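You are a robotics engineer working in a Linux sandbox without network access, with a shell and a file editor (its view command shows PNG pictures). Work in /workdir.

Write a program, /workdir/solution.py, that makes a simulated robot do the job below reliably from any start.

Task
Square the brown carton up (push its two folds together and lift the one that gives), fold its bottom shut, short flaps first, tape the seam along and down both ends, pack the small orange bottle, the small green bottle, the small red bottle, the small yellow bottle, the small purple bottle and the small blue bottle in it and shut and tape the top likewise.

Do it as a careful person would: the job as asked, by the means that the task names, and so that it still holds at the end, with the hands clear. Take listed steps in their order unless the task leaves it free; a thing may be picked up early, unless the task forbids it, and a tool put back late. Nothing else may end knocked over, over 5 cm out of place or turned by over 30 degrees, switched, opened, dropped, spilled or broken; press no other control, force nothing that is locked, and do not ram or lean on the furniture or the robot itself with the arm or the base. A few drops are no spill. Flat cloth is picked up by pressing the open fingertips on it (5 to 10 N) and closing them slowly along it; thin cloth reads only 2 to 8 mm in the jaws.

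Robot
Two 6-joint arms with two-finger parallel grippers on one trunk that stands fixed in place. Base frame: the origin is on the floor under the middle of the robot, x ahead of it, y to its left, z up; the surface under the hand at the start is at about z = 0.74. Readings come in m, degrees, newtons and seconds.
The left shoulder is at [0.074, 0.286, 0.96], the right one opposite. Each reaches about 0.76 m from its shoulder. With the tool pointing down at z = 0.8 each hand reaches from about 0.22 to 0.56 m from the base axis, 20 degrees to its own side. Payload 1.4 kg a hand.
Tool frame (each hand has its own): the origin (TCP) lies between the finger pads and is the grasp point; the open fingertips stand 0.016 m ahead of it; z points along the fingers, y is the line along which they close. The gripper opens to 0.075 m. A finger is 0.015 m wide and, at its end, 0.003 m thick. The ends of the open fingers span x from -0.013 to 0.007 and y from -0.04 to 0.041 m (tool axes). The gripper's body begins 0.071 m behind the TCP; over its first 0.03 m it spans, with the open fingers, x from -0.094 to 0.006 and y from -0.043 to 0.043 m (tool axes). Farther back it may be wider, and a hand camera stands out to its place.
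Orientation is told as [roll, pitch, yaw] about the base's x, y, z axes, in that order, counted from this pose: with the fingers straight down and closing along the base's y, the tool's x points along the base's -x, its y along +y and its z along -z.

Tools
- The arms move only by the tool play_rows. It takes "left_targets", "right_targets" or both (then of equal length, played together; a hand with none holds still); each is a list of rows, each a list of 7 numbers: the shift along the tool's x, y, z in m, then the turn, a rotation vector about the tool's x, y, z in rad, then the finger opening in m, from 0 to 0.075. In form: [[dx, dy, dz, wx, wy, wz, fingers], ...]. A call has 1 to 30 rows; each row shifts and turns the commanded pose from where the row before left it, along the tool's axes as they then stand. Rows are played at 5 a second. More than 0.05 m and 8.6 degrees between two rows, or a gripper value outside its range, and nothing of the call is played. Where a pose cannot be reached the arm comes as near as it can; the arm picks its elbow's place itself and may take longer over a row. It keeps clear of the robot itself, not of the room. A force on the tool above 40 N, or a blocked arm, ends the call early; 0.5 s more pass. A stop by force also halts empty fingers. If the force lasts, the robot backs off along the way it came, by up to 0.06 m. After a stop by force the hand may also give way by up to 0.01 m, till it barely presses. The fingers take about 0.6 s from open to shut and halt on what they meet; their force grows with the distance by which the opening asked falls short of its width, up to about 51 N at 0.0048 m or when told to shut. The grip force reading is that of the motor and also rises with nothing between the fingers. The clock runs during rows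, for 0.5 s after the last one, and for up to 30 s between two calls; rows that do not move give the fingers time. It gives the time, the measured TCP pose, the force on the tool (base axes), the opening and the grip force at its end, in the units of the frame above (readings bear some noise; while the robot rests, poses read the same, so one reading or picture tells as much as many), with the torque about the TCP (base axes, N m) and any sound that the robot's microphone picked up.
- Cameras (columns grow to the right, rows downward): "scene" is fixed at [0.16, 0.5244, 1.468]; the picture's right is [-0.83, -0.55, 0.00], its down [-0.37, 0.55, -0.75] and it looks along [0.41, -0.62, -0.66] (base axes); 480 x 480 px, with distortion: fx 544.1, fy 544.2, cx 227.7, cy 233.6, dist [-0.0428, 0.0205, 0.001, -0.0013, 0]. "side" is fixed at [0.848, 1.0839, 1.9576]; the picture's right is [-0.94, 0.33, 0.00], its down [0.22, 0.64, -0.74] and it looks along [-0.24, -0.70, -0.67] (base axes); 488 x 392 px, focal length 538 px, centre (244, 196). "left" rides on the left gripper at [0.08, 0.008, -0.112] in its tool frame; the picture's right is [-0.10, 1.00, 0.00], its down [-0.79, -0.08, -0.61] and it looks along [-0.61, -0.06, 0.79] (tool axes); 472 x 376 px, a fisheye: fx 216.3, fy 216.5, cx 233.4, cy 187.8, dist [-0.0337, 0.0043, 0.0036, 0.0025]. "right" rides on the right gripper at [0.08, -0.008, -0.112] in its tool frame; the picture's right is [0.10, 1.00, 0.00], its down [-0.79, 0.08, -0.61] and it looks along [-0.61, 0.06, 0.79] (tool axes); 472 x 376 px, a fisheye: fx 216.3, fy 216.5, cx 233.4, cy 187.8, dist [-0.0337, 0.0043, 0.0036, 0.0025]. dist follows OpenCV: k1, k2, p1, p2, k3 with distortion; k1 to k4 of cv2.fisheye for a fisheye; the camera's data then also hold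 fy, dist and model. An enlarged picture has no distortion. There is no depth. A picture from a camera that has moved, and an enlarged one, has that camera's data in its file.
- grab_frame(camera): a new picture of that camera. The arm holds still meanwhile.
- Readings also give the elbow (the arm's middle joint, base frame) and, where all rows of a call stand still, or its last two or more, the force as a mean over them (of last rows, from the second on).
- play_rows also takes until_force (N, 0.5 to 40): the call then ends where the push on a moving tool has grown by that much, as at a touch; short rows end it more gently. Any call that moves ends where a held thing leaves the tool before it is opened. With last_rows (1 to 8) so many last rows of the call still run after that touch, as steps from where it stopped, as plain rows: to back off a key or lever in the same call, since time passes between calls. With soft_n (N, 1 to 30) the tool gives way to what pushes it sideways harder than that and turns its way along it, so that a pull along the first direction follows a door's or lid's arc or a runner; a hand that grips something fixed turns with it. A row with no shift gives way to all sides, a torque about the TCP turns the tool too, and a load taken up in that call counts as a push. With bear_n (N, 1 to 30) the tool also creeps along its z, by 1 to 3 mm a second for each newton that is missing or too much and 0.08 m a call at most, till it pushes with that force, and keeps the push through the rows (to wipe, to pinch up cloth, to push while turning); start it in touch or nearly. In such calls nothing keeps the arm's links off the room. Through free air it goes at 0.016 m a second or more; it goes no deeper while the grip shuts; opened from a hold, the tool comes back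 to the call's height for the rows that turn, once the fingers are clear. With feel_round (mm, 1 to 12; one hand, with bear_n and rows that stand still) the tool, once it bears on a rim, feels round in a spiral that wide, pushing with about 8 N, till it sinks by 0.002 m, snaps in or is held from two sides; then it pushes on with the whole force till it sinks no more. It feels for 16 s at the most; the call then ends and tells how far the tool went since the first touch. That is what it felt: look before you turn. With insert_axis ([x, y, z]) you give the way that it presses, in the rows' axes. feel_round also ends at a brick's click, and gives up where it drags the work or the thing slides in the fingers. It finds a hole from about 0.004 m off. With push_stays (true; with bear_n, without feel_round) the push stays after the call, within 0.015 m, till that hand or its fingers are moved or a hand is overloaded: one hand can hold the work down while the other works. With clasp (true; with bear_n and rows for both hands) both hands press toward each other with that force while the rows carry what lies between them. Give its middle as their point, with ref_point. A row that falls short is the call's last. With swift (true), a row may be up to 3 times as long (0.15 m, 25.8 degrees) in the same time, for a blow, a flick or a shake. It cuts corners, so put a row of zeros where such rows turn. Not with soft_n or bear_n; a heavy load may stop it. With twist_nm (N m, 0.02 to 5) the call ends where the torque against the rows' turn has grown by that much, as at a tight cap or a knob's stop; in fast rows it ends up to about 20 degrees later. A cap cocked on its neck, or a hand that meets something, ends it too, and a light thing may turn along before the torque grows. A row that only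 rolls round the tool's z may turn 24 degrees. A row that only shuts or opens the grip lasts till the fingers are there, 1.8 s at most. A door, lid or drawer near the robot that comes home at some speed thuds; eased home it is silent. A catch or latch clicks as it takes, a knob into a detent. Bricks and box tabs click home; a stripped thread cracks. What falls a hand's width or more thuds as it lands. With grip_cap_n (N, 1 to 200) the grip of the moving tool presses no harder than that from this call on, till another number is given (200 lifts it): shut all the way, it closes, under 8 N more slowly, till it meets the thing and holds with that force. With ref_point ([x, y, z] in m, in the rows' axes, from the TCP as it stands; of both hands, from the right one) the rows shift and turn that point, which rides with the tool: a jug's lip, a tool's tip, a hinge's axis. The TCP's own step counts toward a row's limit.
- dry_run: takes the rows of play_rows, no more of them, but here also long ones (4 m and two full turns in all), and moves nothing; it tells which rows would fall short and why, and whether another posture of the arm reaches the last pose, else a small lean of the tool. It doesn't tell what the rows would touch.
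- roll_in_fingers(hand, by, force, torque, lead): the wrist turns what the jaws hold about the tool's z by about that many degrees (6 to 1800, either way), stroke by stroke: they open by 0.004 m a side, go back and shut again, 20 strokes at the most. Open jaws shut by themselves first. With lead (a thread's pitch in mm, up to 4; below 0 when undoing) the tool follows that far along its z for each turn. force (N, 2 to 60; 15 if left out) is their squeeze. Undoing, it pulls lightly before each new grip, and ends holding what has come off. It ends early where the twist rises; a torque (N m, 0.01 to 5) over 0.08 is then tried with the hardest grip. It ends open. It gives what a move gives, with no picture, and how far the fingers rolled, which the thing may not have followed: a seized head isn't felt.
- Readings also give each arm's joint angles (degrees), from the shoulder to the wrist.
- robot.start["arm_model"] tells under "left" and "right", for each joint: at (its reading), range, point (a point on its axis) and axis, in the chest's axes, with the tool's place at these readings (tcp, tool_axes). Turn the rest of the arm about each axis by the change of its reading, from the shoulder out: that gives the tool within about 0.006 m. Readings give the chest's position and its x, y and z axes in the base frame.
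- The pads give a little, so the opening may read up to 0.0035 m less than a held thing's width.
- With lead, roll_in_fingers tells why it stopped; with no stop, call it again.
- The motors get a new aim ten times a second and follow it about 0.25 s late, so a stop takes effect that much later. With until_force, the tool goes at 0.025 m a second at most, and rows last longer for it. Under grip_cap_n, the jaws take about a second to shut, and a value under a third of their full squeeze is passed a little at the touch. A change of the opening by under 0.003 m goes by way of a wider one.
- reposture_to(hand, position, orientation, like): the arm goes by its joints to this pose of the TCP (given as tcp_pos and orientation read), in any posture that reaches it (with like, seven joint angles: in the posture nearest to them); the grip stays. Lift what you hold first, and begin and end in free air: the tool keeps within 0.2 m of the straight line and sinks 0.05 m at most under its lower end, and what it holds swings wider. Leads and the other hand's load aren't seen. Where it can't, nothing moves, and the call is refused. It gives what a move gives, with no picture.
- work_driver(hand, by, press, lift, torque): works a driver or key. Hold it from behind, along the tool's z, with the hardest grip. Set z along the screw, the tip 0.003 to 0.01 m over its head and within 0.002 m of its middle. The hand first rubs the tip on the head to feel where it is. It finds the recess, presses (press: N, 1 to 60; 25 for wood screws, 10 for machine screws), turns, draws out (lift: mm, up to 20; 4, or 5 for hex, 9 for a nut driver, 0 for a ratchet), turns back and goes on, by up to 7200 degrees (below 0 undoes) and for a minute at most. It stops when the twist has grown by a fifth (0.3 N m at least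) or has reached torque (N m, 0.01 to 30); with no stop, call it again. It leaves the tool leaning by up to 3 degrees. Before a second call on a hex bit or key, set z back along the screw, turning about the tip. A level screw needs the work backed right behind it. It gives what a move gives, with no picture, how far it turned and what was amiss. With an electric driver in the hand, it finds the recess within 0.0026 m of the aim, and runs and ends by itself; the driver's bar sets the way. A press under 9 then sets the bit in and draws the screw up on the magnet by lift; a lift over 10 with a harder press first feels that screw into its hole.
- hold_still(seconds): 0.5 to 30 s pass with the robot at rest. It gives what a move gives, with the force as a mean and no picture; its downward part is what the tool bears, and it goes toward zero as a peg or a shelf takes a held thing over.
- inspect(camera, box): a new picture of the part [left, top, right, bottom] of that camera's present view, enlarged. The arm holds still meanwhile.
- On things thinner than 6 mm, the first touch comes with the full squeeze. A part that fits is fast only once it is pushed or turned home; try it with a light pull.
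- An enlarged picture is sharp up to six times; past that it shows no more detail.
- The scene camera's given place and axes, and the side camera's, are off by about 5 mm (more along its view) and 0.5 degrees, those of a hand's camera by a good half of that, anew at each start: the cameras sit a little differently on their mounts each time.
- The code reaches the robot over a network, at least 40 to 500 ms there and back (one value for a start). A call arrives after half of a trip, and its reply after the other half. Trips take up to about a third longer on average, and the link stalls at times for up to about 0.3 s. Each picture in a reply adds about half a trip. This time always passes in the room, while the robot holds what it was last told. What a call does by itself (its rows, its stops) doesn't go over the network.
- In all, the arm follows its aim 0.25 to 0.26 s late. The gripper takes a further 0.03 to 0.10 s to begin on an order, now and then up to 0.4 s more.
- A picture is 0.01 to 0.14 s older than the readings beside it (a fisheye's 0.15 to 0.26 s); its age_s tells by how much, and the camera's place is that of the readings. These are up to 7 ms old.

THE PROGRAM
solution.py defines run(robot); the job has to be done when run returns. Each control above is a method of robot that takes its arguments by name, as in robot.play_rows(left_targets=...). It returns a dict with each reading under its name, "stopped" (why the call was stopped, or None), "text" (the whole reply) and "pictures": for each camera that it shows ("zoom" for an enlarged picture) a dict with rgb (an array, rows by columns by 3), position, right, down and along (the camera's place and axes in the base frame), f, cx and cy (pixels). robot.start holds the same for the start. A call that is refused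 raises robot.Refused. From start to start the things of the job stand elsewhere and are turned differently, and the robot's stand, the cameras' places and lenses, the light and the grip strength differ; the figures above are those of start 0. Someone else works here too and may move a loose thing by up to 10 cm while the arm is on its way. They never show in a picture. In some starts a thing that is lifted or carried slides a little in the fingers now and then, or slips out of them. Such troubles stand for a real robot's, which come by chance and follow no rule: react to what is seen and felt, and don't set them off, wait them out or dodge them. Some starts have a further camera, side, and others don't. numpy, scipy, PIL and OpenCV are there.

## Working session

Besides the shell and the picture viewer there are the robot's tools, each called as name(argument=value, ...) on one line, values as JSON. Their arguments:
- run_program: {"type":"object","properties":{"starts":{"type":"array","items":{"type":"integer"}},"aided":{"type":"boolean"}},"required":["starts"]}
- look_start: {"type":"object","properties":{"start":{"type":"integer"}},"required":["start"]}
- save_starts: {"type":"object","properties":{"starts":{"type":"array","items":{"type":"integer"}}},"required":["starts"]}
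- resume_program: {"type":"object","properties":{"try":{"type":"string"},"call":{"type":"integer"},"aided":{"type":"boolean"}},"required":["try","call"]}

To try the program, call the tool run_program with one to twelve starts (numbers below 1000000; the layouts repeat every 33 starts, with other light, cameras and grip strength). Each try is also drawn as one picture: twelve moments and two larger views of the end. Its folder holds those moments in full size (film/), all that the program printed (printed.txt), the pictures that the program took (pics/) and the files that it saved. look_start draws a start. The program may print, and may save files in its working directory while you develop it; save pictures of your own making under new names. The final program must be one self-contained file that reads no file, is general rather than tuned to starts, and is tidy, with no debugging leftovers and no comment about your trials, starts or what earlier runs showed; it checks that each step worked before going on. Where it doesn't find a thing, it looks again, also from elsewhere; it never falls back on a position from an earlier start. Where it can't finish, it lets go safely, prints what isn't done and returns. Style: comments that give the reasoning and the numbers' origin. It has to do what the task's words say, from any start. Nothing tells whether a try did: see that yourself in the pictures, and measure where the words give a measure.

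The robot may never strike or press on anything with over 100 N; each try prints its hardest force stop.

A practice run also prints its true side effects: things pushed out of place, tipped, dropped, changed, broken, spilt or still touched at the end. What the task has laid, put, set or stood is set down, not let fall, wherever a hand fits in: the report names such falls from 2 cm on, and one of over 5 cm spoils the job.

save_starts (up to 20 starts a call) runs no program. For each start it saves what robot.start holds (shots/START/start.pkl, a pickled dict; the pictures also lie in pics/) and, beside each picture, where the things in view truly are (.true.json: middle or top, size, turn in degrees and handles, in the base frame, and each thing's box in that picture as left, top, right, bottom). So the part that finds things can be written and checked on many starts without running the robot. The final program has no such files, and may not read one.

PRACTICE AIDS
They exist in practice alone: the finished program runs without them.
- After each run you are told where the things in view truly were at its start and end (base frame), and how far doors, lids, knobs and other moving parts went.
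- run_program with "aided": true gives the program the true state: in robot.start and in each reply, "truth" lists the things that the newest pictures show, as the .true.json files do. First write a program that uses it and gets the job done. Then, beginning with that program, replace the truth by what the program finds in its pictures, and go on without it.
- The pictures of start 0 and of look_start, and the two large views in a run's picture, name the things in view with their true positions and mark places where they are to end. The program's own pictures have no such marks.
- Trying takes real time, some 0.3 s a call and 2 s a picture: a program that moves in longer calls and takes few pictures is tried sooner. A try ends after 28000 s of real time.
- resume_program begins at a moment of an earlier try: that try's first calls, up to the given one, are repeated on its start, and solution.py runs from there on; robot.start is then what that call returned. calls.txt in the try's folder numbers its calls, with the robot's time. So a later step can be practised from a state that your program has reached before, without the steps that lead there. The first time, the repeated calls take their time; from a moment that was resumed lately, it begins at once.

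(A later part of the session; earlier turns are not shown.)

```bash
cd /workdir; cat src/dbg.py; cat src/devrun.py; cat tools/dev tools/mk tools/mm; cat tools/mock.py; cat tools/ed.py; cat tools/o
```

```text
# ---- practice helpers ----
import pickle, time
np.set_printoptions(precision=4, suppress=True, linewidth=200)
TRUTH = {}
def truth(r):
    for t in r.get('truth', []): TRUTH.pop(t['name'], None); TRUTH[t['name']] = t
    return {t['name']: t for t in r.get('truth', [])}
def zoom(robot, cam, P, half=0.15):
    c = robot.start['pictures'].get(cam) if cam in ('scene', 'side') else None
    if c is None:
        c = CAMS.get(cam) if cam in ('scene', 'side') else None
    if c is None:
        c = CAMS[cam] = robot.grab_frame(camera=cam)['pictures'][cam]
    q = project(c, P); h = c['f'] * half / np.linalg.norm(np.asarray(P) - c['position'])
    H, W = c['rgb'].shape[:2]
    q = np.clip(q, h, [W - h, H - h])
    r = robot.inspect(camera=cam, box=[int(max(q[0] - h, 0)), int(max(q[1] - h, 0)), int(min(q[0] + h, W)), int(min(q[1] + h, H))])
    return r
CAMS = {}
def state(A, tag='', hands=HANDS, r=None):
    t = TRUTH
    s = '%s #%d' % (tag, A.robot.n)
    for h in hands:
        e = -A.miss(h) * 1000
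        w = np.degrees(rotvec(A.read(h)[:3, :3] @ A.goal[h][:3, :3].T))
        s += ' | %s e(%.0f %.0f %.0f; %.0f %.0f %.0f) F(%.1f %.1f %.1f) w%.1f' % (h[0], *e, *w, *A.force(h), A.width(h) * 1000)
    c = truth(A.last).get('brown carton')
    if c: s += ' | C %s y%.0f t%.0f' % (c['centre'], c.get('yaw', 999), c.get('tilt', 999))
    for n, v in sorted(truth(A.last).items()):
        if 'wall' in n and ' W' not in s: s += ' W%.0f' % (180 - v['now'] if 'back' in n else v['now'])
        if 'flap' in n and abs(v['now']) > 2: s += ' %s%.0f' % (''.join(w[0] for w in n.split()[2:]).replace('bf', 'B').replace('tf', 'T'), v['now'])
    g = t.get('blue tape gun')
    if g and abs(g['centre'][2] - 0.769) > 0.001: s += ' | G %s y%.0f t%.0f' % (g['centre'], g['yaw'], g['tilt'])
    for l in A.last['text'].split('\n'):
        if not l.startswith(('left_', 'right_', 'chest', 'time_s', 'stop', 'left hand out', 'right hand out')) and 'joints allow' not in l: s += '\n      > ' + l
    print(s)
import os
RUNNO = int(os.path.basename(os.getcwd()).split('_')[0]) if '/runs/' in os.getcwd() else 0
STARTNO = int(os.getcwd().split('start')[-1].split('_')[0]) if RUNNO else 0
VAR = STARTNO // 33 % 4
class Logged:
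    def __init__(s, robot):
        s.r = robot; s.start = robot.start; s.Refused = robot.Refused; s.f = open('log.pkl', 'wb'); s.A = s.S = None; s.n = 0; s.stage = None
    def __getattr__(s, name):
        def call(**k):
            r = getattr(s.r, name)(**k); s.n += 1
            truth(r)
            pickle.dump(dict(name=name, args=k, n=s.n, wall=time.time(), stage=s.stage, reply={a: b for a, b in r.items() if a != 'pictures'}, arms=s.A and {k: v for k, v in vars(s.A).items() if k not in ('robot', 'last', 'things')}, truth=TRUTH, sight=s.S and {k: v for k, v in vars(s.S).items() if k not in ('arms', 'views')}), s.f); s.f.flush()
            return r
        return call
def begin(robot):
    import json, glob
    for f in glob.glob('/workdir/shots/%d/pics/*.true.json' % (STARTNO % 33)): truth({'truth': json.load(open(f))['things']})
    robot = Logged(robot); truth(robot.start); robot.A = Arms(robot); robot.S = Sight(robot.A); first = None
    if robot.start['time_s'] > 0:
        for p in sorted(glob.glob('/workdir/runs/*_start%d/marks.pkl' % STARTNO)):
            for l in pickle.load(open(p, 'rb')):
                if abs(l['time'] - robot.start['time_s']) < 2.5 and np.abs(np.subtract(l['pos'], robot.start['left_tcp_pos'] + robot.start['right_tcp_pos'])).max() < 0.004:
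                    vars(robot.A).update(l['arms']); TRUTH.update(l['truth']); vars(robot.S).update(l['sight']); robot.n = l['n']; first = l['stage']
        assert first, 'no mark'
    return robot, robot.A, robot.S, first
MARKS = []
def mark(A, stage):
    import copy
    r = A.robot; A.last = r.hold_still(seconds=0.5)
    MARKS.append(copy.deepcopy(dict(n=r.n, stage=stage, time=A.last['time_s'], pos=list(A.last['left_tcp_pos']) + list(A.last['right_tcp_pos']), truth=TRUTH,
        arms={k: v for k, v in vars(A).items() if k not in ('robot', 'last', 'things')}, sight={k: v for k, v in vars(r.S).items() if k != 'arms'})))
    pickle.dump(MARKS, open('marks.pkl', 'wb')); print('== %s @%d t=%.0f' % (stage, r.n, A.last['time_s']))
def spotted(S, name, cam, seen):
    print('  spot#%d %s' % (S.arms.robot.n, name), *['%s(%.0f %.0f; %.2f)' % (c[0], *(p - TRUTH['small %s bottle' % c]['centre'])[:2] * 1000, s) for c, (p, s) in seen.items() if 'small %s bottle' % c in TRUTH])
import sys, builtins
_out = open('out.txt', 'w') if RUNNO else sys.stdout
def print(*a, **k): builtins.print(*a, **k, file=_out, flush=True)
MOCK = False

def skew(): return ([90] + [180 - v['now'] if 'back' in n else v['now'] for n, v in TRUTH.items() if 'wall' in n])[-1]
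def rim():
    c = TRUTH['brown carton']; R = rot(Z, c['yaw']); w = skew()
    return pose(c['centre'] + R @ vec(0.055 * cosd(w), 0.0018 + 0.055 * sind(w), 0.0625), R)
def report(S, cams, good):
    W = S.solids(); c = TRUTH.get('brown carton', dict(centre=NONE, yaw=0)); T = min((W[6][0], W[9][0]), key=lambda T: np.linalg.norm(T[:3, 3] - c['centre']))
    print('  look#%d %s q%s K(%.3f %.3f %.3f; %.0f) %s err(%.0f %.0f %.0f; %.0f)' % (S.arms.robot.n, ''.join(n[0] for n in cams), np.round(good, 2), *S.rim[:3, 3], atan2d(S.rim[1, 0], S.rim[0, 0]), ' '.join('%.0f' % a for a in S.angles), *(T[:3, 3] - c['centre']) * 1000, wrap(2 * (atan2d(T[1, 0], T[0, 0]) - c['yaw'])) / 2),
          *[S.arms.off[n].round(1) for n in cams if n in HANDS])
    s = np.linspace(-1, 1, 9); o = np.ones(9); P = np.vstack([np.c_[s, -o, o], np.c_[o, -o, -s], np.c_[-s, -o, -o], np.c_[-o, -o, s]])
    for n, cam in cams.items():
        cam = S.corrected(n, cam); im = cam['rgb'][:, :, ::-1].copy()
        for T, h in W: cv2.polylines(im, [((project(cam, apply(T, P * h)) - .5) * 16).astype(np.int32)], True, (0, 255, 0), 1, cv2.LINE_AA, 4)
        cv2.imwrite('L%03d_%s.png' % (S.arms.robot.n, n), cv2.addWeighted(im, 0.45, cam['rgb'][:, :, ::-1].copy(), 0.55, 0))
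def viewpoint(A, hand, P, normal, n=1500):
    rng = np.random.default_rng(1); free = A.freedom(hand, 0.075); best = (-9, ik(hand, A.goal[hand]))
    for i in range(n):
        q = np.clip(best[1] + rng.normal(size=6) * rng.choice([5, 15, 40]), *LIMITS.T); T = fk(hand, q); d = apply(T, vec(0.08, 0, -0.112)) - P
        v = -unit(d) @ T[:3, :3]
        s = min(unit(d) @ normal, 0.75) + 3 * min(v @ vec(-0.2, 0, 0.98) - 0.85, 0) - 2 * abs(np.linalg.norm(d) - 0.2)
        if s > best[0] and free(T).min() > 0.03: best = s, q
    return fk(hand, best[1])
def folded(S, flap, end):
    if MOCK: return
    which = 'top' if S.packed else 'bottom'
    a = sorted(v['now'] for n, v in TRUTH.items() if which + ' flap' in n and (('left' in n or 'right' in n) == (flap < 3)))
    if 'truth' in S.arms.last and a[flap % 2] < end - 22: raise Trouble('TRUE flap %d at %s' % (flap, a))
def stowed(S):
    print('   packed', *['%s(%.0f %.0f %.0f; t%.0f)' % (n.split()[1][0], *apply(inv(S.rim), v['centre']) * 1000, v.get('tilt', 0)) for n, v in TRUTH.items() if 'bottle' in n and np.abs(apply(inv(S.rim), v['centre'])[:2]).max() < 0.08])


def run(robot):
    robot, A, S, first = begin(robot)
    names = ['%d%s' % (i, s.__name__) for i, s in enumerate(STEPS)]
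    try:
        for name, step in list(zip(names, STEPS))[int(''.join(c for c in first if c.isdigit())) if first else 0:STOP]:
            mark(A, name); step(A, S)
        mark(A, '%dnext' % min(STOP, len(STEPS)))
    except Exception as t:
        import traceback; print('TROUBLE', t if isinstance(t, Trouble) else traceback.format_exc()); state(A, 'end')
        if not MOCK: zoom(robot, 'scene', vec(0.42, 0.03, 0.82), 0.22); robot.grab_frame(camera='left'); robot.grab_frame(camera='right')
STOP = 99
#!/bin/bash
# dev [STOP]: build the practice program
cd /workdir; sed -i "s/^STOP = .*/STOP = ${1:-99}/" src/devrun.py; tools/mk base.py see.py dbg.py job1.py job2.py devrun.py
#!/bin/bash
# mk file... : concatenate src files into solution.py
cd /workdir/src; cat "$@" > ../solution.py; python3 -m py_compile ../solution.py
#!/bin/bash
# mm a b : two mocks side by side (SKIP=1 jumps over the squaring)
cd /workdir/tools; for n in "$@"; do python3 mock.py $n > /tmp/m$n 2>&1 & done; wait; for n in "$@"; do cat /tmp/m$n; done
"""kinematic stand-in for smoke tests: mock.py start [start...]"""
import sys,pickle,runpy,json,glob,io,contextlib,time
from an import *
class Robot:
    class Refused(Exception): pass
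    def __init__(s,n):
        s.start=pickle.load(open('/workdir/shots/%d/start.pkl'%(n%33),'rb')); s.T={h:rd(s.start,h) for h in HANDS}; s.w={h:.075 for h in HANDS}; s.t=0; s.n=0; s.S=None; s.m={}; s.stage=''
    def reply(s):
        s.n+=1; r=dict(time_s=s.t,stopped=None,text='',pictures=s.start['pictures'])
        for h in HANDS:
            r.update({h+'_tcp_pos':s.T[h][:3,3],h+'_orientation':Rotation.from_matrix(s.T[h][:3,:3]@DOWN).as_euler('xyz',degrees=True),h+'_ft_force':[0,0,0],h+'_moment':[0,0,0],h+'_grip_width':s.w[h],h+'_grip_force':0,h+'_joint angles':np.insert(ik(h,s.T[h]),2,0)})
        return r
    def play_rows(s,**k):
        hs=[h for h in HANDS if h+'_targets' in k]; n=len(k[hs[0]+'_targets']); assert 1<=n<=30; worst=np.ones(3)
        th=[] if s.S is None or s.S.rim is None else s.S.things()[:-12]
        for i in range(n):
            for h in hs:
                r=np.array(k[h+'_targets'][i]); assert np.linalg.norm(r[:3])<=.05 and np.degrees(np.linalg.norm(r[3:6]))<=8.6 and 0<=r[6]<=.075,r
                s.T[h]=s.T[h]@pose(r[:3],Rotation.from_rotvec(r[3:6]).as_matrix()); s.w[h]=r[6]
            if i%2 and i<n-1: continue
            B=[body(h,s.T[h],s.w[h]) for h in HANDS]; s.m[s.stage]=np.minimum(s.m.get(s.stage,99),[margin(h,s.T[h]) if n<14 else 99 for h in HANDS])
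            worst=np.minimum(worst,(apart(*B),min(room(b,FIXED[1:]) for b in B),min(room(B[HANDS.index(h)],th) if not len(s.S.arms.held[h]) and n>1 else 1 for h in hs) if th else 1))
        if (worst<(.008,.015,-.004)).any(): print('   call %d after %s: arms, plate, things'%(s.S.arms.robot.n+1 if s.S else 0,vars(s).get('tag')),(worst*1000).round())
        s.t+=n*.2+.8; return s.reply()
    def __getattr__(s,name):
        def f(**k):
            r=s.reply(); r['pictures']=dict(r['pictures'],zoom=r['pictures']['scene']); return r
        return f
if __name__=='__main__':
    for n in map(int,sys.argv[1:]):
        g={}; exec(compile(open('/workdir/solution.py').read(),'solution.py','exec'),g); g['STARTNO']=n; g['VAR']=n//33%4; g['state']=lambda A,tag='',*a,**k:setattr(r,'tag',tag); g['MOCK']=True; Ar=g['Arms']; Ar.read=(lambda f: lambda s,h: s.goal[h] if h in s.goal else f(s,h))(Ar.read)
        os.chdir('/tmp'); r=Robot(n); T=things(n); t0=time.time()
        g['check']=g['report']=g['spotted']=lambda *a:None
        def spot(S,name):
            r.S=S
            if not S.bottles and not S.packed: S.bottles={c:vec(*T['small %s bottle'%c]['centre'][:2],.8395) if 'small %s bottle'%c in T else vec(.45,-.45,.8395) for c in g['HUES']}
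            return dict(S.bottles)
        def gun(cam):
            if r.S is not None: return r.S.gun
            t=T.get('blue tape gun',dict(centre=[0.537,0.359,0.769],yaw=13)); return pose(t['centre'],rot(Z,t['yaw']))
        g['overlook']=(lambda f: lambda A,S,h,y:(f(A,S,h,y),setattr(S,'gun',S.gun if S.gun is not None else gun(0))))(g['overlook']); g['spot_bottles']=spot; g['gun_in']=gun; g['mark']=lambda A,name:(setattr(r,'tag',name),setattr(r,'stage',name))
        pr=g['print']; g['print']=lambda *a:pr(*a,*([r.stage,r.tag] if a[0].strip() in ('parted','twist','limit','tight travel') else [])) if a[0].strip() not in ('packed','gun','spot')  else 0
        if os.environ.get('SKIP'):
            def jump(A,S): S.rim,S.angles=shifted(g['work_place'](S),.92*Z),np.r_[90.,np.zeros(8)]; g['rest'](A,*HANDS)
            g['STEPS'][2:5]=[jump,lambda A,S:0,lambda A,S:0]
        g['run'](r); print(' '.join('%s(%d %d)'%(k[:5],*v) for k,v in r.m.items())); print('mock',n,'ok %.0f s %d calls, cpu %.0f'%(r.t,r.n,time.time()-t0))
def ed(name, *pairs):
    p='/workdir/src/'+name; s=open(p).read()
    for a,b in zip(pairs[::2],pairs[1::2]):
        assert a in s, a
        s=s.replace(a,b)
    open(p,'w').write(s)
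#!/bin/bash
# o run start [from-pattern] : out.txt, compact
sed -n "/${3:-.}/,\$p" /workdir/runs/$(printf %03d $1)_start$2/out.txt | sed -E 's/ -0( |\)|;)/ 0\1/g; s/ -0( |\)|;)/ 0\1/g; s/ 0 0 0 0 err/ err/; s/([ (\[-])0\./\1./g; s/, / /g; s/  +/ /g; s/ w0\.0//g' | cut -c1-${4:-200}
```

```bash
cd /workdir; ls runs | tail -8; tools/o 053 0 "" 170 | tail -150
```

```text
052_start0
052_start10
052_start26
052_start3
053_start0
053_start10
053_start26
053_start3
== 0survey @1 t=1
 look#6 s q0.97 K(.382 .051 .745; -71) 2 0 0 0 0 err(4 2 0; 0)
 spot#8 scene o(-258 351; .82) b(5 5; .97) y(4 3; .93) p(2 3; .88) r(5 3; .93) g(5 2; .93)
== 1make_room @9 t=14
 spot#11 right b(-5 -13; 1.03) o(-14 -9; .97) g(-9 -13; .95) r(-19 -16; .90) y(-38 -5; .84)
gripped green #14 | r e(-1 1 0; 0 0 0) F(-.9 -.3 2.8) w31.7 | C [.419 .122 .742] y-71 t0 W2
 spot green [ .393 -.16 .84 ] [ .441 -.24 .74 ] .018
down #18 | r e(-9 -1 -7; -1 2 0) F(-.3 .5 5.0) w31.7 | C [.419 .122 .742] y-71 t0 W2
 spot#22 right b(-8 -7; 1.02) o(-21 -6; .94) p(-34 -14; .85) g(-12 -9; .95)
 spot#24 right o(-10 -9; 1.00) g(-7 -10; 1.01) y(-28 -4; .90) r(-13 -11; .94)
gripped red #29 | r e(1 1 1; 0 0 0) F(-1.1 -.3 1.2) w32.0 | C [.419 .122 .742] y-71 t0 W2
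 spot red [ .459 -.161 .84 ] [ .426 -.33 .74 ] .017
down #34 | r e(-8 3 -7; 1 2 0) F(.5 -.6 -.3) w32.0 | C [.419 .122 .742] y-71 t0 W2
 spot#38 right o(-30 -2; .87) b(-11 -2; .99) g(-16 -6; .93) y(-58 -7; .81) r(-15 -1; .95)
== 2lay_ready @39 t=61
 parted 41 11
 look#43 lr q0.96 K(.386 .051 .745; -71) 2 0 0 0 0 err(7 1 0; 0) [ .2 -.4 -.5 -.8 1. -.2] [ .4 .7 -.8 -3.3 -.7 .2]
dragged #46 | l e(-12 6 2; 1 2 1) F(-4.5 2.0 8.7) | r e(-6 1 -1; -1 2 0) F(1.6 -1.5 7.7) | C [.445 .124 .742] y-86 t0 W2
 look#51 slr q0.96 K(.395 .069 .745; -86) 2 0 0 0 0 err(7 3 0; 0) [ .4 -.4 -.4 -.7 1.1 -.6] [ .4 .8 -.5 -3.8 -.8 .4]
== 3raise_flap @52 t=83
 look#57 lr q0.93 K(.399 .072 .745; -86) 2 0 0 0 0 err(11 6 0; 0) [ .2 -.5 . -.6 1.9 -.8] [ .4 .6 -.4 -4.2 -1.4 .2]
planted #59 | l e(-5 6 4; 2 0 0) F(-10.2 6.7 20.5) w19.8 | r e(-11 -3 -4; -1 2 0) F(-2.2 -2.2 9.9) | C [.446 .124 .745] y-87 t2 W2
in #61 | l e(-3 4 -4; 1 1 0) F(-2.0 -1.5 -.7) w20.2 | r e(-1 -2 -2; -1 0 0) F(.4 -3.3 20.1) | C [.438 .125 .745] y-89 t2 W2
arc #63 | l e(22 -2 17; -2 -4 2) F(-.1 -.6 -.7) w20.2 | C [.453 .128 .745] y-93 t2 W2
arc #64 | l e(18 3 11; -1 -4 2) F(-.3 -.1 -.5) w20.2 | C [.453 .128 .745] y-93 t2 W2
arc #65 | l e(14 3 9; 0 -3 2) F(-1.6 1.1 .1) w20.2 | C [.453 .128 .745] y-93 t2 W2
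arc #66 | l e(16 4 10; 0 -3 1) F(-1.5 .4 .0) w20.2 | C [.453 .128 .745] y-93 t2 W2
 look#71 lr q0.92 K(.399 .085 .745; -92) 2 0 0 -1 0 err(10 8 0; 1) [ .2 -.5 .1 -.5 2.3 -.4] [ .2 .6 -.1 -4.3 -1.5 -.1]
== 4square_up @72 t=119
 tight travel right 6 [array([ 59. 73. 428. 243.]) array([ 21. -43. 269. -190.])]
 limit right [ 71. 88. 137. -135. 134. -89.]
!! 75 a pose was out of reach ["right arm can: row 24 (row 24: the arm would meet the robot's body; short by .009 m and 2.0 degrees)"]
TROUBLE a pose was out of reach
end #75 | l e(-2 -2 1; 0 0 0) F(.2 -.7 -.7) w74.9 | r e(-0 0 0; 0 0 0) F(.8 .8 .6) | C [.453 .129 .742] y-93 t0 W2
 > the right forearm leant on something up to 4 N
```

```bash
cd /workdir; tools/o 53 0 "" 175 | sed -n '/== 5/,/== 11/p' | grep -v "spot#" | head -150
```

```text
== 5ready_gun @150 t=264
 gun [ .006 .006 -. ] 1
lifted #156 | l e(-4 -1 -6; 0 1 0) F(.3 -.1 -4.3) w22.0 | C [.387 .062 .858] y-155 t90 bB-6 W88 | G [.515 .343 .789] y3 t2
put #160 | l e(-1 2 -1; 1 0 1) F(-.2 -.8 2.0) w59.8 | C [.387 .062 .858] y-155 t90 bB-6 W88
== 6fold_short @162 t=287
 look#165 sl q0.85 K(.420 .010 .920; -154) 88 0 1 -7 -3 err(11 0 -1; 1) [ .6 .1 -.8 -.8 1.9 -.3]
pinched #169 | l e(-6 0 -5; 0 2 -1) F(.0 .7 .9) w2.5 | C [.386 .06 .859] y-154 t90 bB-6 W88 lB6
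 look#172 rs q0.94 K(.420 .008 .920; -153) 89 2 5 -6 -4 err(10 -1 0; 1) [ .1 . 1.2 -5. -1.6 -.5]
ready 1 #175 | l e(-6 0 -6; 0 2 -1) F(.5 .7 2.9) w2.5 | r e(0 0 0; 0 0 0) F(.6 1.0 .0) w74.9 | C [.386 .059 .858] y-154 t90 bB-6 W89 lB6
 look#178 r q0.91 K(.421 .009 .920; -153) 89 27 5 -6 -3 err(10 1 0; 1) [ .1 . 1.3 -5.4 -1.5 -.4]
fold 30 31 [27. 30.] #178 | l e(-7 -2 -6; 0 2 -1) F(3.6 1.6 3.5) w2.5 | r e(1 0 -2; 0 0 -1) F(-4.2 -2.5 3.4) w74.9 | C [.386 .059 .858] y-154 t90 bB-6 W89 lB6 rB24
 look#180 r q0.86 K(.421 .008 .920; -153) 88 63 5 -6 -3 err(10 0 0; 1) [ .1 .1 1.4 -5.7 -1.3 -.4]
fold 59 60 [27. 31.] #180 | l e(-7 -1 -5; 0 2 -1) F(2.1 .2 3.4) w2.5 | r e(1 -1 -1; 0 0 -1) F(-2.4 -2.0 4.2) w74.9 | C [.386 .059 .858] y-154 t90 bB-6 W89 lB6 rB50
 look#182 r q0.84 K(.420 .007 .920; -153) 88 92 5 -6 -3 err(10 0 0; 1) [ .1 .2 1.4 -5.8 -1.2 -.5]
fold 88 91 [27. 33.] #182 | l e(-6 0 -6; 0 2 -1) F(.5 .4 4.3) w2.5 | r e(1 -1 -2; 0 0 -1) F(.7 .0 5.1) w74.9 | C [.386 .059 .858] y-154 t90 bB-6 W89 lB6 rB80
 look#186 l q0.88 K(.419 .009 .920; -154) 89 91 2 -7 -1 err(9 1 0; 0) [ .7 .4 -.6 -.8 2.1 -.4]
ready 2 #188 | l e(0 1 -1; 0 0 0) F(1.0 .0 -.5) w74.9 | r e(1 0 -3; 0 0 -1) F(.6 -.9 4.0) w74.9 | C [.386 .059 .858] y-154 t90 bB-6 W89 rB83
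 look#192 l q0.8 K(.411 .005 .920; -152) 93 91 33 -7 -1 err(8 0 -1; 0) [ .4 .5 -.8 -1. 1.9 -.4]
fold 30 18 [-8. 36.] #192 | l e(-4 5 -3; 1 1 0) F(2.5 3.8 .3) w74.9 | r e(1 1 -4; 1 1 -1) F(-2.2 -1.3 3.2) w74.9 | C [.373 .053 .859] y-152 t90 bB-6 W93 lB13 rB87
 look#195 l q0.84 K(.408 .002 .920; -152) 92 91 46 -7 -1 err(7 -1 -1; 1) [ .2 .1 -1.1 -1.1 2.3 -.3]
fold 46 36 [-9. 33.] #195 | l e(1 3 -7; 1 0 0) F(3.7 1.7 5.1) w74.9 | r e(1 1 -5; 1 1 -1) F(-1.6 -1.6 2.9) w74.9 | C [.373 .052 .858] y-153 t90 bB-6 W92 lB44 rB87
 look#198 l q0.83 K(.408 .002 .920; -153) 89 91 58 -7 -1 err(11 1 -1; 0) [ .2 .1 -1.1 -1. 2.3 -. ]
fold 64 61 [-10. 31.] #198 | l e(4 6 -3; 2 -1 0) F(1.8 .7 4.0) w74.9 | r e(1 1 -5; 1 1 -1) F(-.6 -1.0 3.3) w74.9 | C [.372 .052 .858] y-153 t90 bB-6 W92 lB69 rB87
 look#201 l q0.82 K(.409 .003 .920; -153) 88 91 80 -7 -1 err(13 3 0; 0) [ .3 .3 -.9 -1. 2.2 -.2]
fold 89 86 [-9. 28.] #201 | l e(6 6 3; 1 -1 1) F(-.1 2.4 5.7) w74.5 | r e(0 1 -5; 1 1 -1) F(-.1 -.9 2.6) w74.9 | C [.372 .052 .858] y-153 t90 bB-6 W92 lB88 rB89
 look#204 l q0.84 K(.408 .004 .920; -153) 86 91 90 -7 -1 err(13 3 0; 0) [ .2 .4 -.9 -.9 2.1 -.2]
fold 95 92 [-9. 26.] #204 | l e(3 5 2; 1 -1 1) F(-.9 1.4 5.8) w74.5 | r e(-0 1 -6; 1 1 -1) F(.4 .3 4.1) w74.9 | C [.372 .052 .858] y-153 t90 bB-6 W92 lB91 rB89
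 look#209 l q0.9 K(.410 .005 .920; -152) 91 92 48 -8 -1 err(9 3 -1; 1) [ .3 .4 -1. -.6 2. -.2]
ready 2 #211 | l e(0 1 0; 0 0 0) F(1.2 -.8 1.2) w74.9 | r e(-0 2 -6; 1 1 -1) F(-.5 -1.0 3.7) w74.9 | C [.373 .052 .858] y-153 t90 bB-6 W92 lB49 rB90
 look#215 l q0.84 K(.410 .004 .920; -152) 92 92 84 -8 -1 err(9 2 -1; 1) [ .3 .3 -.9 -.7 2.1 -.2]
fold 76 83 [-8. 41.] #215 | l e(-1 2 -6; 1 0 0) F(.0 -.6 2.5) w74.9 | r e(-0 2 -6; 1 1 -1) F(-.7 .6 3.5) w74.9 | C [.373 .052 .858] y-153 t90 bB-6 W92 lB84 rB90
 look#218 l q0.85 K(.411 .006 .920; -152) 92 92 93 -8 -1 err(10 3 0; 1) [ .4 .3 -.9 -.7 2.3 -.3]
fold 95 93 [-8. 40.] #218 | l e(3 6 1; 1 -1 0) F(.0 .9 4.9) w74.9 | r e(-1 2 -8; 1 2 -1) F(-1.0 -.9 2.8) w74.9 | C [.373 .052 .858] y-153 t90 bB-6 W92 lB94 rB94
== 7fold_long @220 t=346
 look#225 r q0.8 K(.406 .005 .920; -154) 91 92 96 -9 -1 err(9 3 -1; 0) [ .1 -.1 1.2 -5. -1.8 -.1]
ready 3 #227 | l e(1 5 -5; 1 0 0) F(-.2 .1 6.2) w74.9 | r e(1 0 -1; 0 0 0) F(1.0 -.4 -.4) | C [.372 .052 .858] y-154 t90 bB-6 W92 lB104 rB101
 look#231 r q0.86 K(.404 .004 .920; -154) 91 93 97 31 -2 err(6 4 -1; 0) [ .1 -.3 1. -4.9 -1.5 .2]
fold 19 34 [15. 37.] #231 | l e(4 -7 -4; -2 0 -1) F(-.9 2.4 3.4) w74.9 | r e(-8 7 -7; 0 1 1) F(3.3 -1.9 1.9) | C [.373 .051 .858] y-154 t90 bB34 W91 lB104 rB100
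 look#234 r q0.84 K(.404 .003 .920; -153) 90 93 97 44 -3 err(6 0 0; 1) [ .1 -.2 1.1 -4.9 -1.8 .4]
fold 51 48 [13. 37.] #234 | l e(2 -3 -6; -1 0 -1) F(-1.1 4.0 5.2) w74.9 | r e(3 -6 -1; -1 1 -1) F(1.0 -5.6 6.3) | C [.372 .053 .858] y-154 t90 bB41 W91 fT2 lB106 rB101
 look#239 r q0.79 K(.404 .008 .920; -153) 91 92 96 69 -3 err(8 0 -1; 1) [-.2 -.4 1.1 -4.7 -1.7 .2]
fold 76 71 [15. 33.] #239 | l e(-2 2 1; 0 0 0) F(.0 .0 -1.4) w74.9 | r e(1 -1 0; 0 0 -1) F(.6 .5 5.9) | C [.369 .058 .858] y-154 t90 bB65 W90 lB88 rB87
 look#241 r q0.75 K(.406 .009 .920; -153) 92 93 96 94 -3 err(9 0 0; 1) [-.1 -.3 1.2 -5. -1.5 . ]
fold 93 98 [17. 35.] #241 | l e(-2 2 2; 0 0 0) F(-1.0 -.1 -.4) w74.9 | r e(-1 -1 -2; 0 0 -1) F(-.4 -1.1 9.1) | C [.369 .058 .858] y-154 t90 bB90 W90 lB90 rB90
right down #243 | l e(-2 2 2; 0 0 0) F(-.5 -.1 -.8) w74.9 | r e(-1 -2 -2; 0 0 -1) F(-.8 -1.8 13.6) | C [.369 .058 .858] y-154 t90 bB90 W90 lB90 rB90
 look#245 l q0.77 K(.412 .009 .920; -152) 91 93 96 98 -2 err(15 -1 0; 2) [ .4 .2 -.7 -.7 2.1 -.8]
ready 4 #247 | l e(-1 0 1; 0 0 0) F(1.1 .3 -1.0) | r e(-1 -1 -2; 0 0 -1) F(-.6 -1.4 13.4) | C [.369 .059 .858] y-154 t90 bB90 W90 lB90 rB90
 refind left .46 .27
 look#251 l q0.46 K(.410 .008 .920; -152) 91 93 96 98 33 err(13 -2 -1; 2) [ .3 .3 -.8 -.5 2.3 -1. ]
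fold 26 26 [41. 38.] #251 | l e(-1 0 -4; 0 1 0) F(-3.8 4.7 4.4) | r e(-2 0 -2; 0 0 0) F(1.6 -4.4 13.5) | C [.369 .059 .858] y-154 t90 bB90 W90 fB33 lB90 rB90
 look#253 l q0.66 K(.409 .010 .920; -152) 91 93 96 98 64 err(13 0 0; 2) [ .4 .4 -1. -.3 2.4 -1.1]
fold 54 56 [41. 32.] #253 | l e(-1 8 -5; 1 1 1) F(-2.5 3.9 6.5) | r e(-2 -1 -2; 0 0 0) F(-.5 -3.8 13.0) | C [.368 .059 .858] y-154 t90 bB90 W90 fB62 lB90 rB90
 look#255 l q0.81 K(.408 .011 .920; -153) 92 93 96 98 89 err(12 2 -1; 1) [ .3 .4 -1.1 -.1 2.3 -1.2]
fold 84 85 [40. 30.] #255 | l e(-1 8 -1; 2 1 1) F(-.9 2.1 9.2) | r e(-1 -1 -3; 0 0 0) F(.2 -2.3 12.9) | C [.368 .059 .858] y-154 t90 bB90 W90 fB90 lB90 rB90
 look#257 l q0.83 K(.407 .011 .920; -153) 91 93 96 98 90 err(13 2 0; 1) [ .3 .4 -1.1 -.1 2.3 -1.2]
fold 93 86 [40. 30.] #257 | l e(1 5 3; 1 -1 1) F(-1.9 .9 12.6) | r e(-1 -1 -3; 0 0 0) F(.5 -2.8 13.0) | C [.368 .059 .858] y-154 t90 bB90 W90 fB90 lB90 rB90
 look#265 r q0.82 K(.410 .006 .920; -153) 90 93 96 47 86 err(14 1 0; 1) [ . -.3 1.2 -5.1 -1.4 -. ]
ready 3 #269 | l e(3 2 4; 0 -1 1) F(-1.1 1.2 12.8) | r e(-0 -1 -1; 0 0 0) F(-1.5 -.7 -.2) w74.2 | C [.37 .056 .858] y-154 t90 bB45 W90 fB90 lB90 rB90
 look#274 r q0.86 K(.409 .006 .920; -154) 91 93 96 87 88 err(14 1 -1; 0) [-. -.5 1. -5.1 -1.4 -.1]
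fold 75 91 [-56. 31.] #274 | l e(4 3 4; 0 -1 1) F(-3.6 1.5 11.3) | r e(-4 -5 -12; -2 1 0) F(-.7 -.2 7.0) w74.2 | C [.37 .056 .858] y-154 t90 bB88 W90 fB90 lB90 rB90
held #279 | l e(1 1 -2; 0 0 0) F(-.1 -.4 -1.5) | r e(-4 -6 -15; -3 1 0) F(-2.4 -2.0 12.7) w74.2 | C [.37 .056 .858] y-154 t90 bB90 bT3 W90 fB90 lB90 rB90
== 8tape @280 t=422
 gun [ .008 .006 -. ] 0
lifted #288 | l e(-0 1 1; 0 0 0) F(.6 .5 -5.9) w22.0 | C [.37 .056 .858] y-154 t90 bB90 W90 fB90 lB90 rB90 | G [.326 .326 .798] y67 t1
 look#290 sr q0.79 K(.406 .007 .920; -153) 91 93 96 90 88 err(10 1 -1; 1) [ .3 -.7 .9 -4.7 -1.6 .1]
 twist 297 19
wall [-.089 .001 -.055] #297 | l e(5 3 5; 0 -1 1) F(-3.6 -3.0 -3.3) w22.0 | C [.37 .057 .858] y-154 t90 bB90 W90 fB90 lB90 rB90 | G [.23 -.073 .985] y25 t90
 > heard: rip
up [-.088 -.003 -.025] #300 | l e(8 1 10; -1 -2 1) F(-3.6 -3.2 -6.4) w22.0 | C [.371 .057 .858] y-154 t90 bB90 W90 fB89 lB90 rB90 | G [.232 -.074 1.014] y21 t91
 > heard: rip
up [-.087 -.001 -.007] #302 | l e(8 3 3; -1 -2 1) F(-3.4 -2.2 -6.5) w22.0 | C [.371 .058 .859] y-154 t90 bB90 W90 fB89 lB90 rB90 | G [.231 -.072 1.032] y21 t91
 > heard: rip
edge [-.07 .001 .026] #304 | l e(22 12 8; 0 -4 3) F(.0 .4 -4.8) w22.0 | C [.371 .058 .859] y-154 t90 bB90 W90 fB90 lB90 rB90 | G [.249 -.064 1.064] y22 t92
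top [-.058 .002 .013] #308 | l e(6 6 -3; 0 -2 0) F(-1.2 .6 5.6) w22.0 | C [.371 .058 .858] y-154 t90 bB90 W90 fB90 lB90 rB90 | G [.269 -.053 1.062] y25 t90
 > heard: rip
top [-.042 .005 .013] #309 | l e(7 9 -3; 1 -1 1) F(-2.2 .6 3.5) w22.0 | C [.371 .058 .858] y-154 t90 bB90 W90 fB90 lB90 rB90 | G [.284 -.046 1.063] y29 t90
 > heard: rip
top [. . .013] #314 | l e(9 5 -3; 1 -2 2) F(-1.9 .3 2.1) w22.0 | C [.371 .059 .858] y-154 t90 bB90 W90 fB90 lB90 rB90 | G [.353 -.015 1.078] y-161 t90
 > heard: rip rip
top [.035 .001 .012] #315 | l e(4 3 -4; 1 -2 2) F(-1.7 .3 2.0) w22.0 | C [.371 .059 .858] y-154 t90 bB90 W90 fB90 lB90 rB90 | G [.404 .013 1.083] y-154 t90
 > heard: rip rip
top [ .068 -.006 .011] #316 | l e(4 -4 -5; 1 -4 2) F(-1.5 .1 3.5) w22.0 | C [.371 .059 .858] y-154 t90 bB90 W90 fB90 lB90 rB90 | G [.516 .068 1.066] y-153 t91
 > heard: rip rip
over [ .107 .003 -.01 ] #320 | l e(4 5 -18; 2 -4 3) F(-3.1 .4 -5.0) w22.0 | C [.37 .059 .858] y-154 t90 bB90 W90 fB90 lB90 rB90 | G [.547 .091 1.045] y-153 t90
 > heard: rip
far [ .093 . -.017] #322 | l e(-2 -1 1; 1 -1 0) F(2.9 2.9 -3.4) w22.0 | C [.37 .059 .858] y-154 t90 bB90 W90 fB90 lB90 rB90 | G [.547 .088 1.034] y-154 t90
 > heard: rip
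down [ .093 .002 -.049] #323 | l e(-3 1 -4; 0 0 0) F(4.5 2.8 -2.6) w22.0 | C [.37 .059 .858] y-154 t90 bB90 W90 fB90 lB90 rB90 | G [.553 .091 .997] y-155 t90
 > heard: rip
down [ .093 .002 -.071] #324 | l e(-3 0 -1; 0 0 -1) F(5.1 2.6 -2.8) w22.0 | C [.37 .059 .858] y-154 t90 bB90 W90 fB90 lB90 rB90 | G [.553 .091 .976] y-155 t90
down [ .093 .002 -.087] #325 | l e(-3 0 3; 0 0 0) F(5.0 2.2 -2.2) w22.0 | C [.37 .059 .858] y-154 t90 bB90 W90 fB90 lB90 rB90 | G [.554 .091 .959] y-155 t89
off [ .112 -.002 -.093] #326 | l e(-2 -3 -3; 0 1 0) F(2.3 .9 -4.0) w22.0 | C [.37 .059 .858] y-154 t90 bB90 W90 fB90 lB90 rB90 | G [.554 .088 .962] y-156 t89
off [ .137 -.003 -.097] #327 | l e(3 -2 -2; 0 0 0) F(3.4 -.4 -4.9) w22.0 | C [.37 .059 .858] y-154 t90 bB90 W90 fB90 lB90 rB90 | G [.541 .08 .972] y-156 t89
off [ .163 -.005 -.092] #328 | l e(9 -1 3; 0 -1 1) F(2.4 .6 -3.8) w22.0 | C [.37 .059 .858] y-154 t90 bB90 W90 fB90 lB90 rB90 | G [.527 .072 .979] y-154 t90
off [ .193 -.01 -.07 ] #329 | l e(20 -1 25; -1 -4 1) F(2.6 1.5 -.9) w22.0 | C [.37 .059 .858] y-154 t90 bB90 W90 fB90 lB90 rB90 | G [.514 .065 .991] y-5 t92
 > heard: snap
off [ .193 -.01 -.07 ] #329 | l e(20 -1 25; -1 -4 1) F(2.6 1.5 -.9) w22.0 | C [.37 .059 .858] y-154 t90 bB90 W90 fB90 lB90 rB90 | G [.514 .065 .991] y-5 t92
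 > heard: snap
put #337 | l e(-9 3 -4; 1 1 0) F(.4 -.6 1.8) w59.8 | C [.358 .054 .858] y-153 t90 fB90 lB90 W90
== 9turn_over @348 t=564
 look#353 slr q0.89 K(.396 .005 .795; 27) 90 0 0 -1 1 90 90 90 90 err(11 1 0; 0) [-.3 -.1 -.9 .1 1.1 -1.7] [ . -.4 .9 -5.2 -.5 .1]
clasped #357 | l e(2 2 3; 0 -1 0) F(-4.9 6.5 .0) w74.9 | r e(-2 0 0; 0 1 0) F(3.9 -6.6 .7) | C [.36 .054 .859] y-153 t90 bB90 W90 fB90 rB90
rolled #359 | l e(1 0 0; 0 0 0) F(-1.1 3.5 -1.7) w74.9 | r e(-1 0 -2; 0 0 0) F(3.6 -4.5 -.9) | C [.364 .056 .888] y-151 t87 bB90 W90 fB90 rB90
rolled #361 | l e(1 1 0; 0 0 1) F(-.6 3.4 -.8) w74.9 | r e(-3 1 -1; 0 1 0) F(1.9 -4.1 .7) | C [.368 .062 .88] y-146 t85 bB90 W90 fB90 rB90
rolled #363 | l e(1 0 3; -1 0 1) F(-1.5 5.0 .6) w74.9 | r e(-2 3 0; -1 1 0) F(1.3 -3.8 -.1) | C [.376 .069 .838] y-48 t86 bB90 W90 fB90 lB90 rB90
rolled #365 | l e(1 -1 3; -1 -1 0) F(-2.9 5.9 3.0) w74.9 | r e(-1 2 1; 0 1 0) F(1.4 -4.9 .6) | C [.377 .068 .823] y-67 t86 bB90 W90 fB90 lB90 rB90
 look#373 slr q0.89 K(.468 .040 .824; 52) 90 0 0 -1 1 90 90 90 90 err(11 1 0; -60) [-.2 -.3 -.8 .4 .9 -2. ] [-.1 -.2 .9 -5.3 -1. -. ]
clasped #378 | l e(3 2 3; -1 -1 0) F(-5.4 6.1 1.0) w74.9 | r e(-4 1 -2; 0 1 0) F(3.3 -6.5 1.6) | C [.377 .066 .824] y155 t90 bB90 W90 fB90 lB90
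rolled #380 | l e(3 2 -2; 0 0 0) F(-.5 5.2 -.4) w74.9 | r e(-3 -1 -13; -1 1 0) F(3.8 -3.8 -1.0) | C [.376 .065 .847] y26 t91 bB90 W90 fB90 lB90
rolled #382 | l e(2 1 2; 1 0 0) F(.8 4.1 -.3) w74.9 | r e(-2 0 -4; -1 1 0) F(3.7 -4.6 -.3) | C [.378 .066 .844] y21 t86 bB90 W90 fB90 lB90
rolled #384 | l e(2 -1 4; 0 -1 0) F(-.5 3.8 1.5) w74.9 | r e(-2 1 1; -2 1 0) F(.8 -3.8 .0) | C [.385 .07 .818] y22 t85 bB90 W90 fB90 lB90
rolled #386 | l e(3 -2 4; 0 -2 0) F(-2.5 5.3 2.8) w74.9 | r e(1 1 4; -1 0 0) F(1.7 -5.3 -.7) | C [.386 .069 .804] y23 t85 bB90 W90 fB90 lB90
 look#391 sr q0.9 K(.419 .019 .868; -155) 89 3 0 1 -2 90 90 90 90 err(10 1 2; 1) [ .3 -.3 1.1 -5.8 -1.2 .4]
== 10pack @392 t=635
gripped orange #401 | r e(-0 0 2; 0 0 0) F(-2.1 .2 .3) w31.7 | C [.386 .07 .804] y24 t90 bB90 W90 lB90
 stow (-.055 -.031) [-7.5 7.5] -20 [-5. 2.5] 1
 look#406 sr q0.82 K(.419 .020 .868; -156) 90 1 1 1 0 90 90 90 90 err(10 1 2; 0) [ .2 -.3 .5 -4.4 -.8 -.1]
 look#408 r q0.84 K(.417 .017 .868; -156) 90 1 1 0 0 90 90 90 90 err(8 -1 2; 0) [ .3 -.1 .4 -3.8 -.9 -.2]
in #413 | r e(1 0 7; 0 -1 1) F(-2.0 -2.0 -2.5) w31.7 | C [.386 .07 .804] y24 t90 W90 fB90
in #414 | r e(-0 2 2; 0 -1 1) F(-.2 .2 -.7) w31.7 | C [.386 .07 .804] y24 t90 W90 fB90
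in #415 | r e(-0 0 2; 0 -1 0) F(-1.9 -1.4 -.5) w31.7 | C [.386 .07 .804] y24 t90 W90 fB90 rB90
down #416 | r e(-1 -1 1; 0 0 0) F(-1.0 -1.0 6.6) w31.7 | C [.386 .07 .804] y23 t90 W90 fB90 rB90
 packed o(-47 -36 -67; t0)
gripped green #426 | r e(-0 1 -1; 0 0 0) F(.0 -.9 2.1) w31.7 | C [.388 .072 .804] y22 t90 bB90 W90 lB90
 stow (-.055 .031) [ 5. 10.] 80 [2.5 5. ] 6
 look#431 sr q0.79 K(.419 .022 .868; -157) 90 1 0 0 -2 90 90 90 90 err(10 2 2; 1) [ .5 -.1 .4 -3.8 -1.1 -.1]
 look#433 r q0.9 K(.421 .021 .869; -157) 90 1 -1 0 -2 90 90 90 90 err(11 1 2; 1) [ .6 .1 .5 -3.9 -.8 . ]
in #438 | r e(-1 0 1; 0 0 0) F(-1.0 -1.2 -1.6) w31.7 | C [.388 .072 .804] y22 t90 bB90 W90
in #439 | r e(1 2 2; 0 -1 0) F(.7 -.1 -.3) w31.7 | C [.388 .072 .804] y22 t90 bB90 W90
in #440 | r e(2 -2 0; 0 -1 0) F(-2.8 -1.3 -1.6) w31.7 | C [.388 .072 .804] y22 t90 bB90 W90
down #441 | r e(-2 6 3; 2 0 0) F(-.1 .6 6.5) w31.7 | C [.387 .074 .804] y22 t88 bB90 W90
 packed o(-41 -36 -68; t0) g(-46 16 -68; t0)
gripped red #450 | r e(-1 -1 -1; 0 0 0) F(.3 -.1 3.8) w32.0 | C [.387 .074 .804] y21 t90 bB90 W90 lB90
 stow (.055 -.031) [-7.5 -2.5] 0 [-5. .] 4
 look#455 sr q0.75 K(.418 .023 .868; -158) 90 1 -1 -1 -2 90 90 90 90 err(10 2 2; 1) [ .5 .2 .2 -4.4 -.5 -.2]
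 look#457 r q0.84 K(.416 .022 .868; -158) 90 1 -1 -1 -1 90 90 90 90 err(9 1 2; 1) [ .5 .3 . -3.8 -.7 -.2]
in #462 | r e(1 0 7; 0 -1 1) F(-1.5 -1.9 -1.4) w32.0 | C [.387 .074 .804] y21 t90 W90 lB90
in #463 | r e(2 2 3; 0 -1 1) F(-.3 -.6 -.5) w32.0 | C [.387 .074 .804] y21 t90 W90 lB90
in #464 | r e(-0 0 -7; 0 0 1) F(1.8 1.7 -2.1) w32.0 | C [.387 .074 .804] y21 t90 bB90 W90 fB90 lB90
down #465 | r e(-0 -2 -1; 0 0 1) F(.9 1.1 5.8) w32.0 | C [.387 .074 .804] y21 t90 bB90 W90 fB90 lB90
 packed o(-44 -34 -67; t0) g(-50 18 -67; t0) r(59 -36 -67; t0)
gripped yellow #477 | r e(1 1 -3; 0 0 0) F(-3.3 -.8 -.4) w31.7 | C [.387 .074 .804] y21 t90 bB90 W90
 stow (.055 .031) [10. -7.5] 20 [7.5 2.5] 4
 look#482 sr q0.75 K(.418 .023 .868; -158) 89 1 -1 -1 -2 90 90 90 90 err(10 2 2; 1) [ .4 .4 -.3 -4.1 -.7 .4]
 look#484 r q0.88 K(.416 .022 .868; -158) 89 1 -1 -1 -2 90 90 90 90 err(8 1 2; 1) [ .3 .5 -.5 -3.4 -1. .3]
in #487 | r e(-3 -3 1; 0 1 0) F(-.9 -2.1 -1.4) w31.7 | C [.387 .074 .804] y21 t90 W90 lB90
in #488 | r e(2 2 2; 0 0 0) F(.6 .3 -.7) w31.7 | C [.387 .074 .804] y21 t90 W90 lB90
in #489 | r e(1 0 0; 0 0 0) F(-1.9 -1.8 -1.1) w31.7 | C [.387 .074 .804] y21 t90 bB90 W90 lB90
down #490 | r e(-1 -1 0; 0 0 0) F(.5 -.2 8.3) w31.7 | C [.387 .074 .804] y21 t90 bB90 W90 fB90 lB90
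 packed o(-43 -36 -67; t0) g(-50 15 -67; t0) r(60 -34 -67; t0) y(62 27 -67; t0)
```

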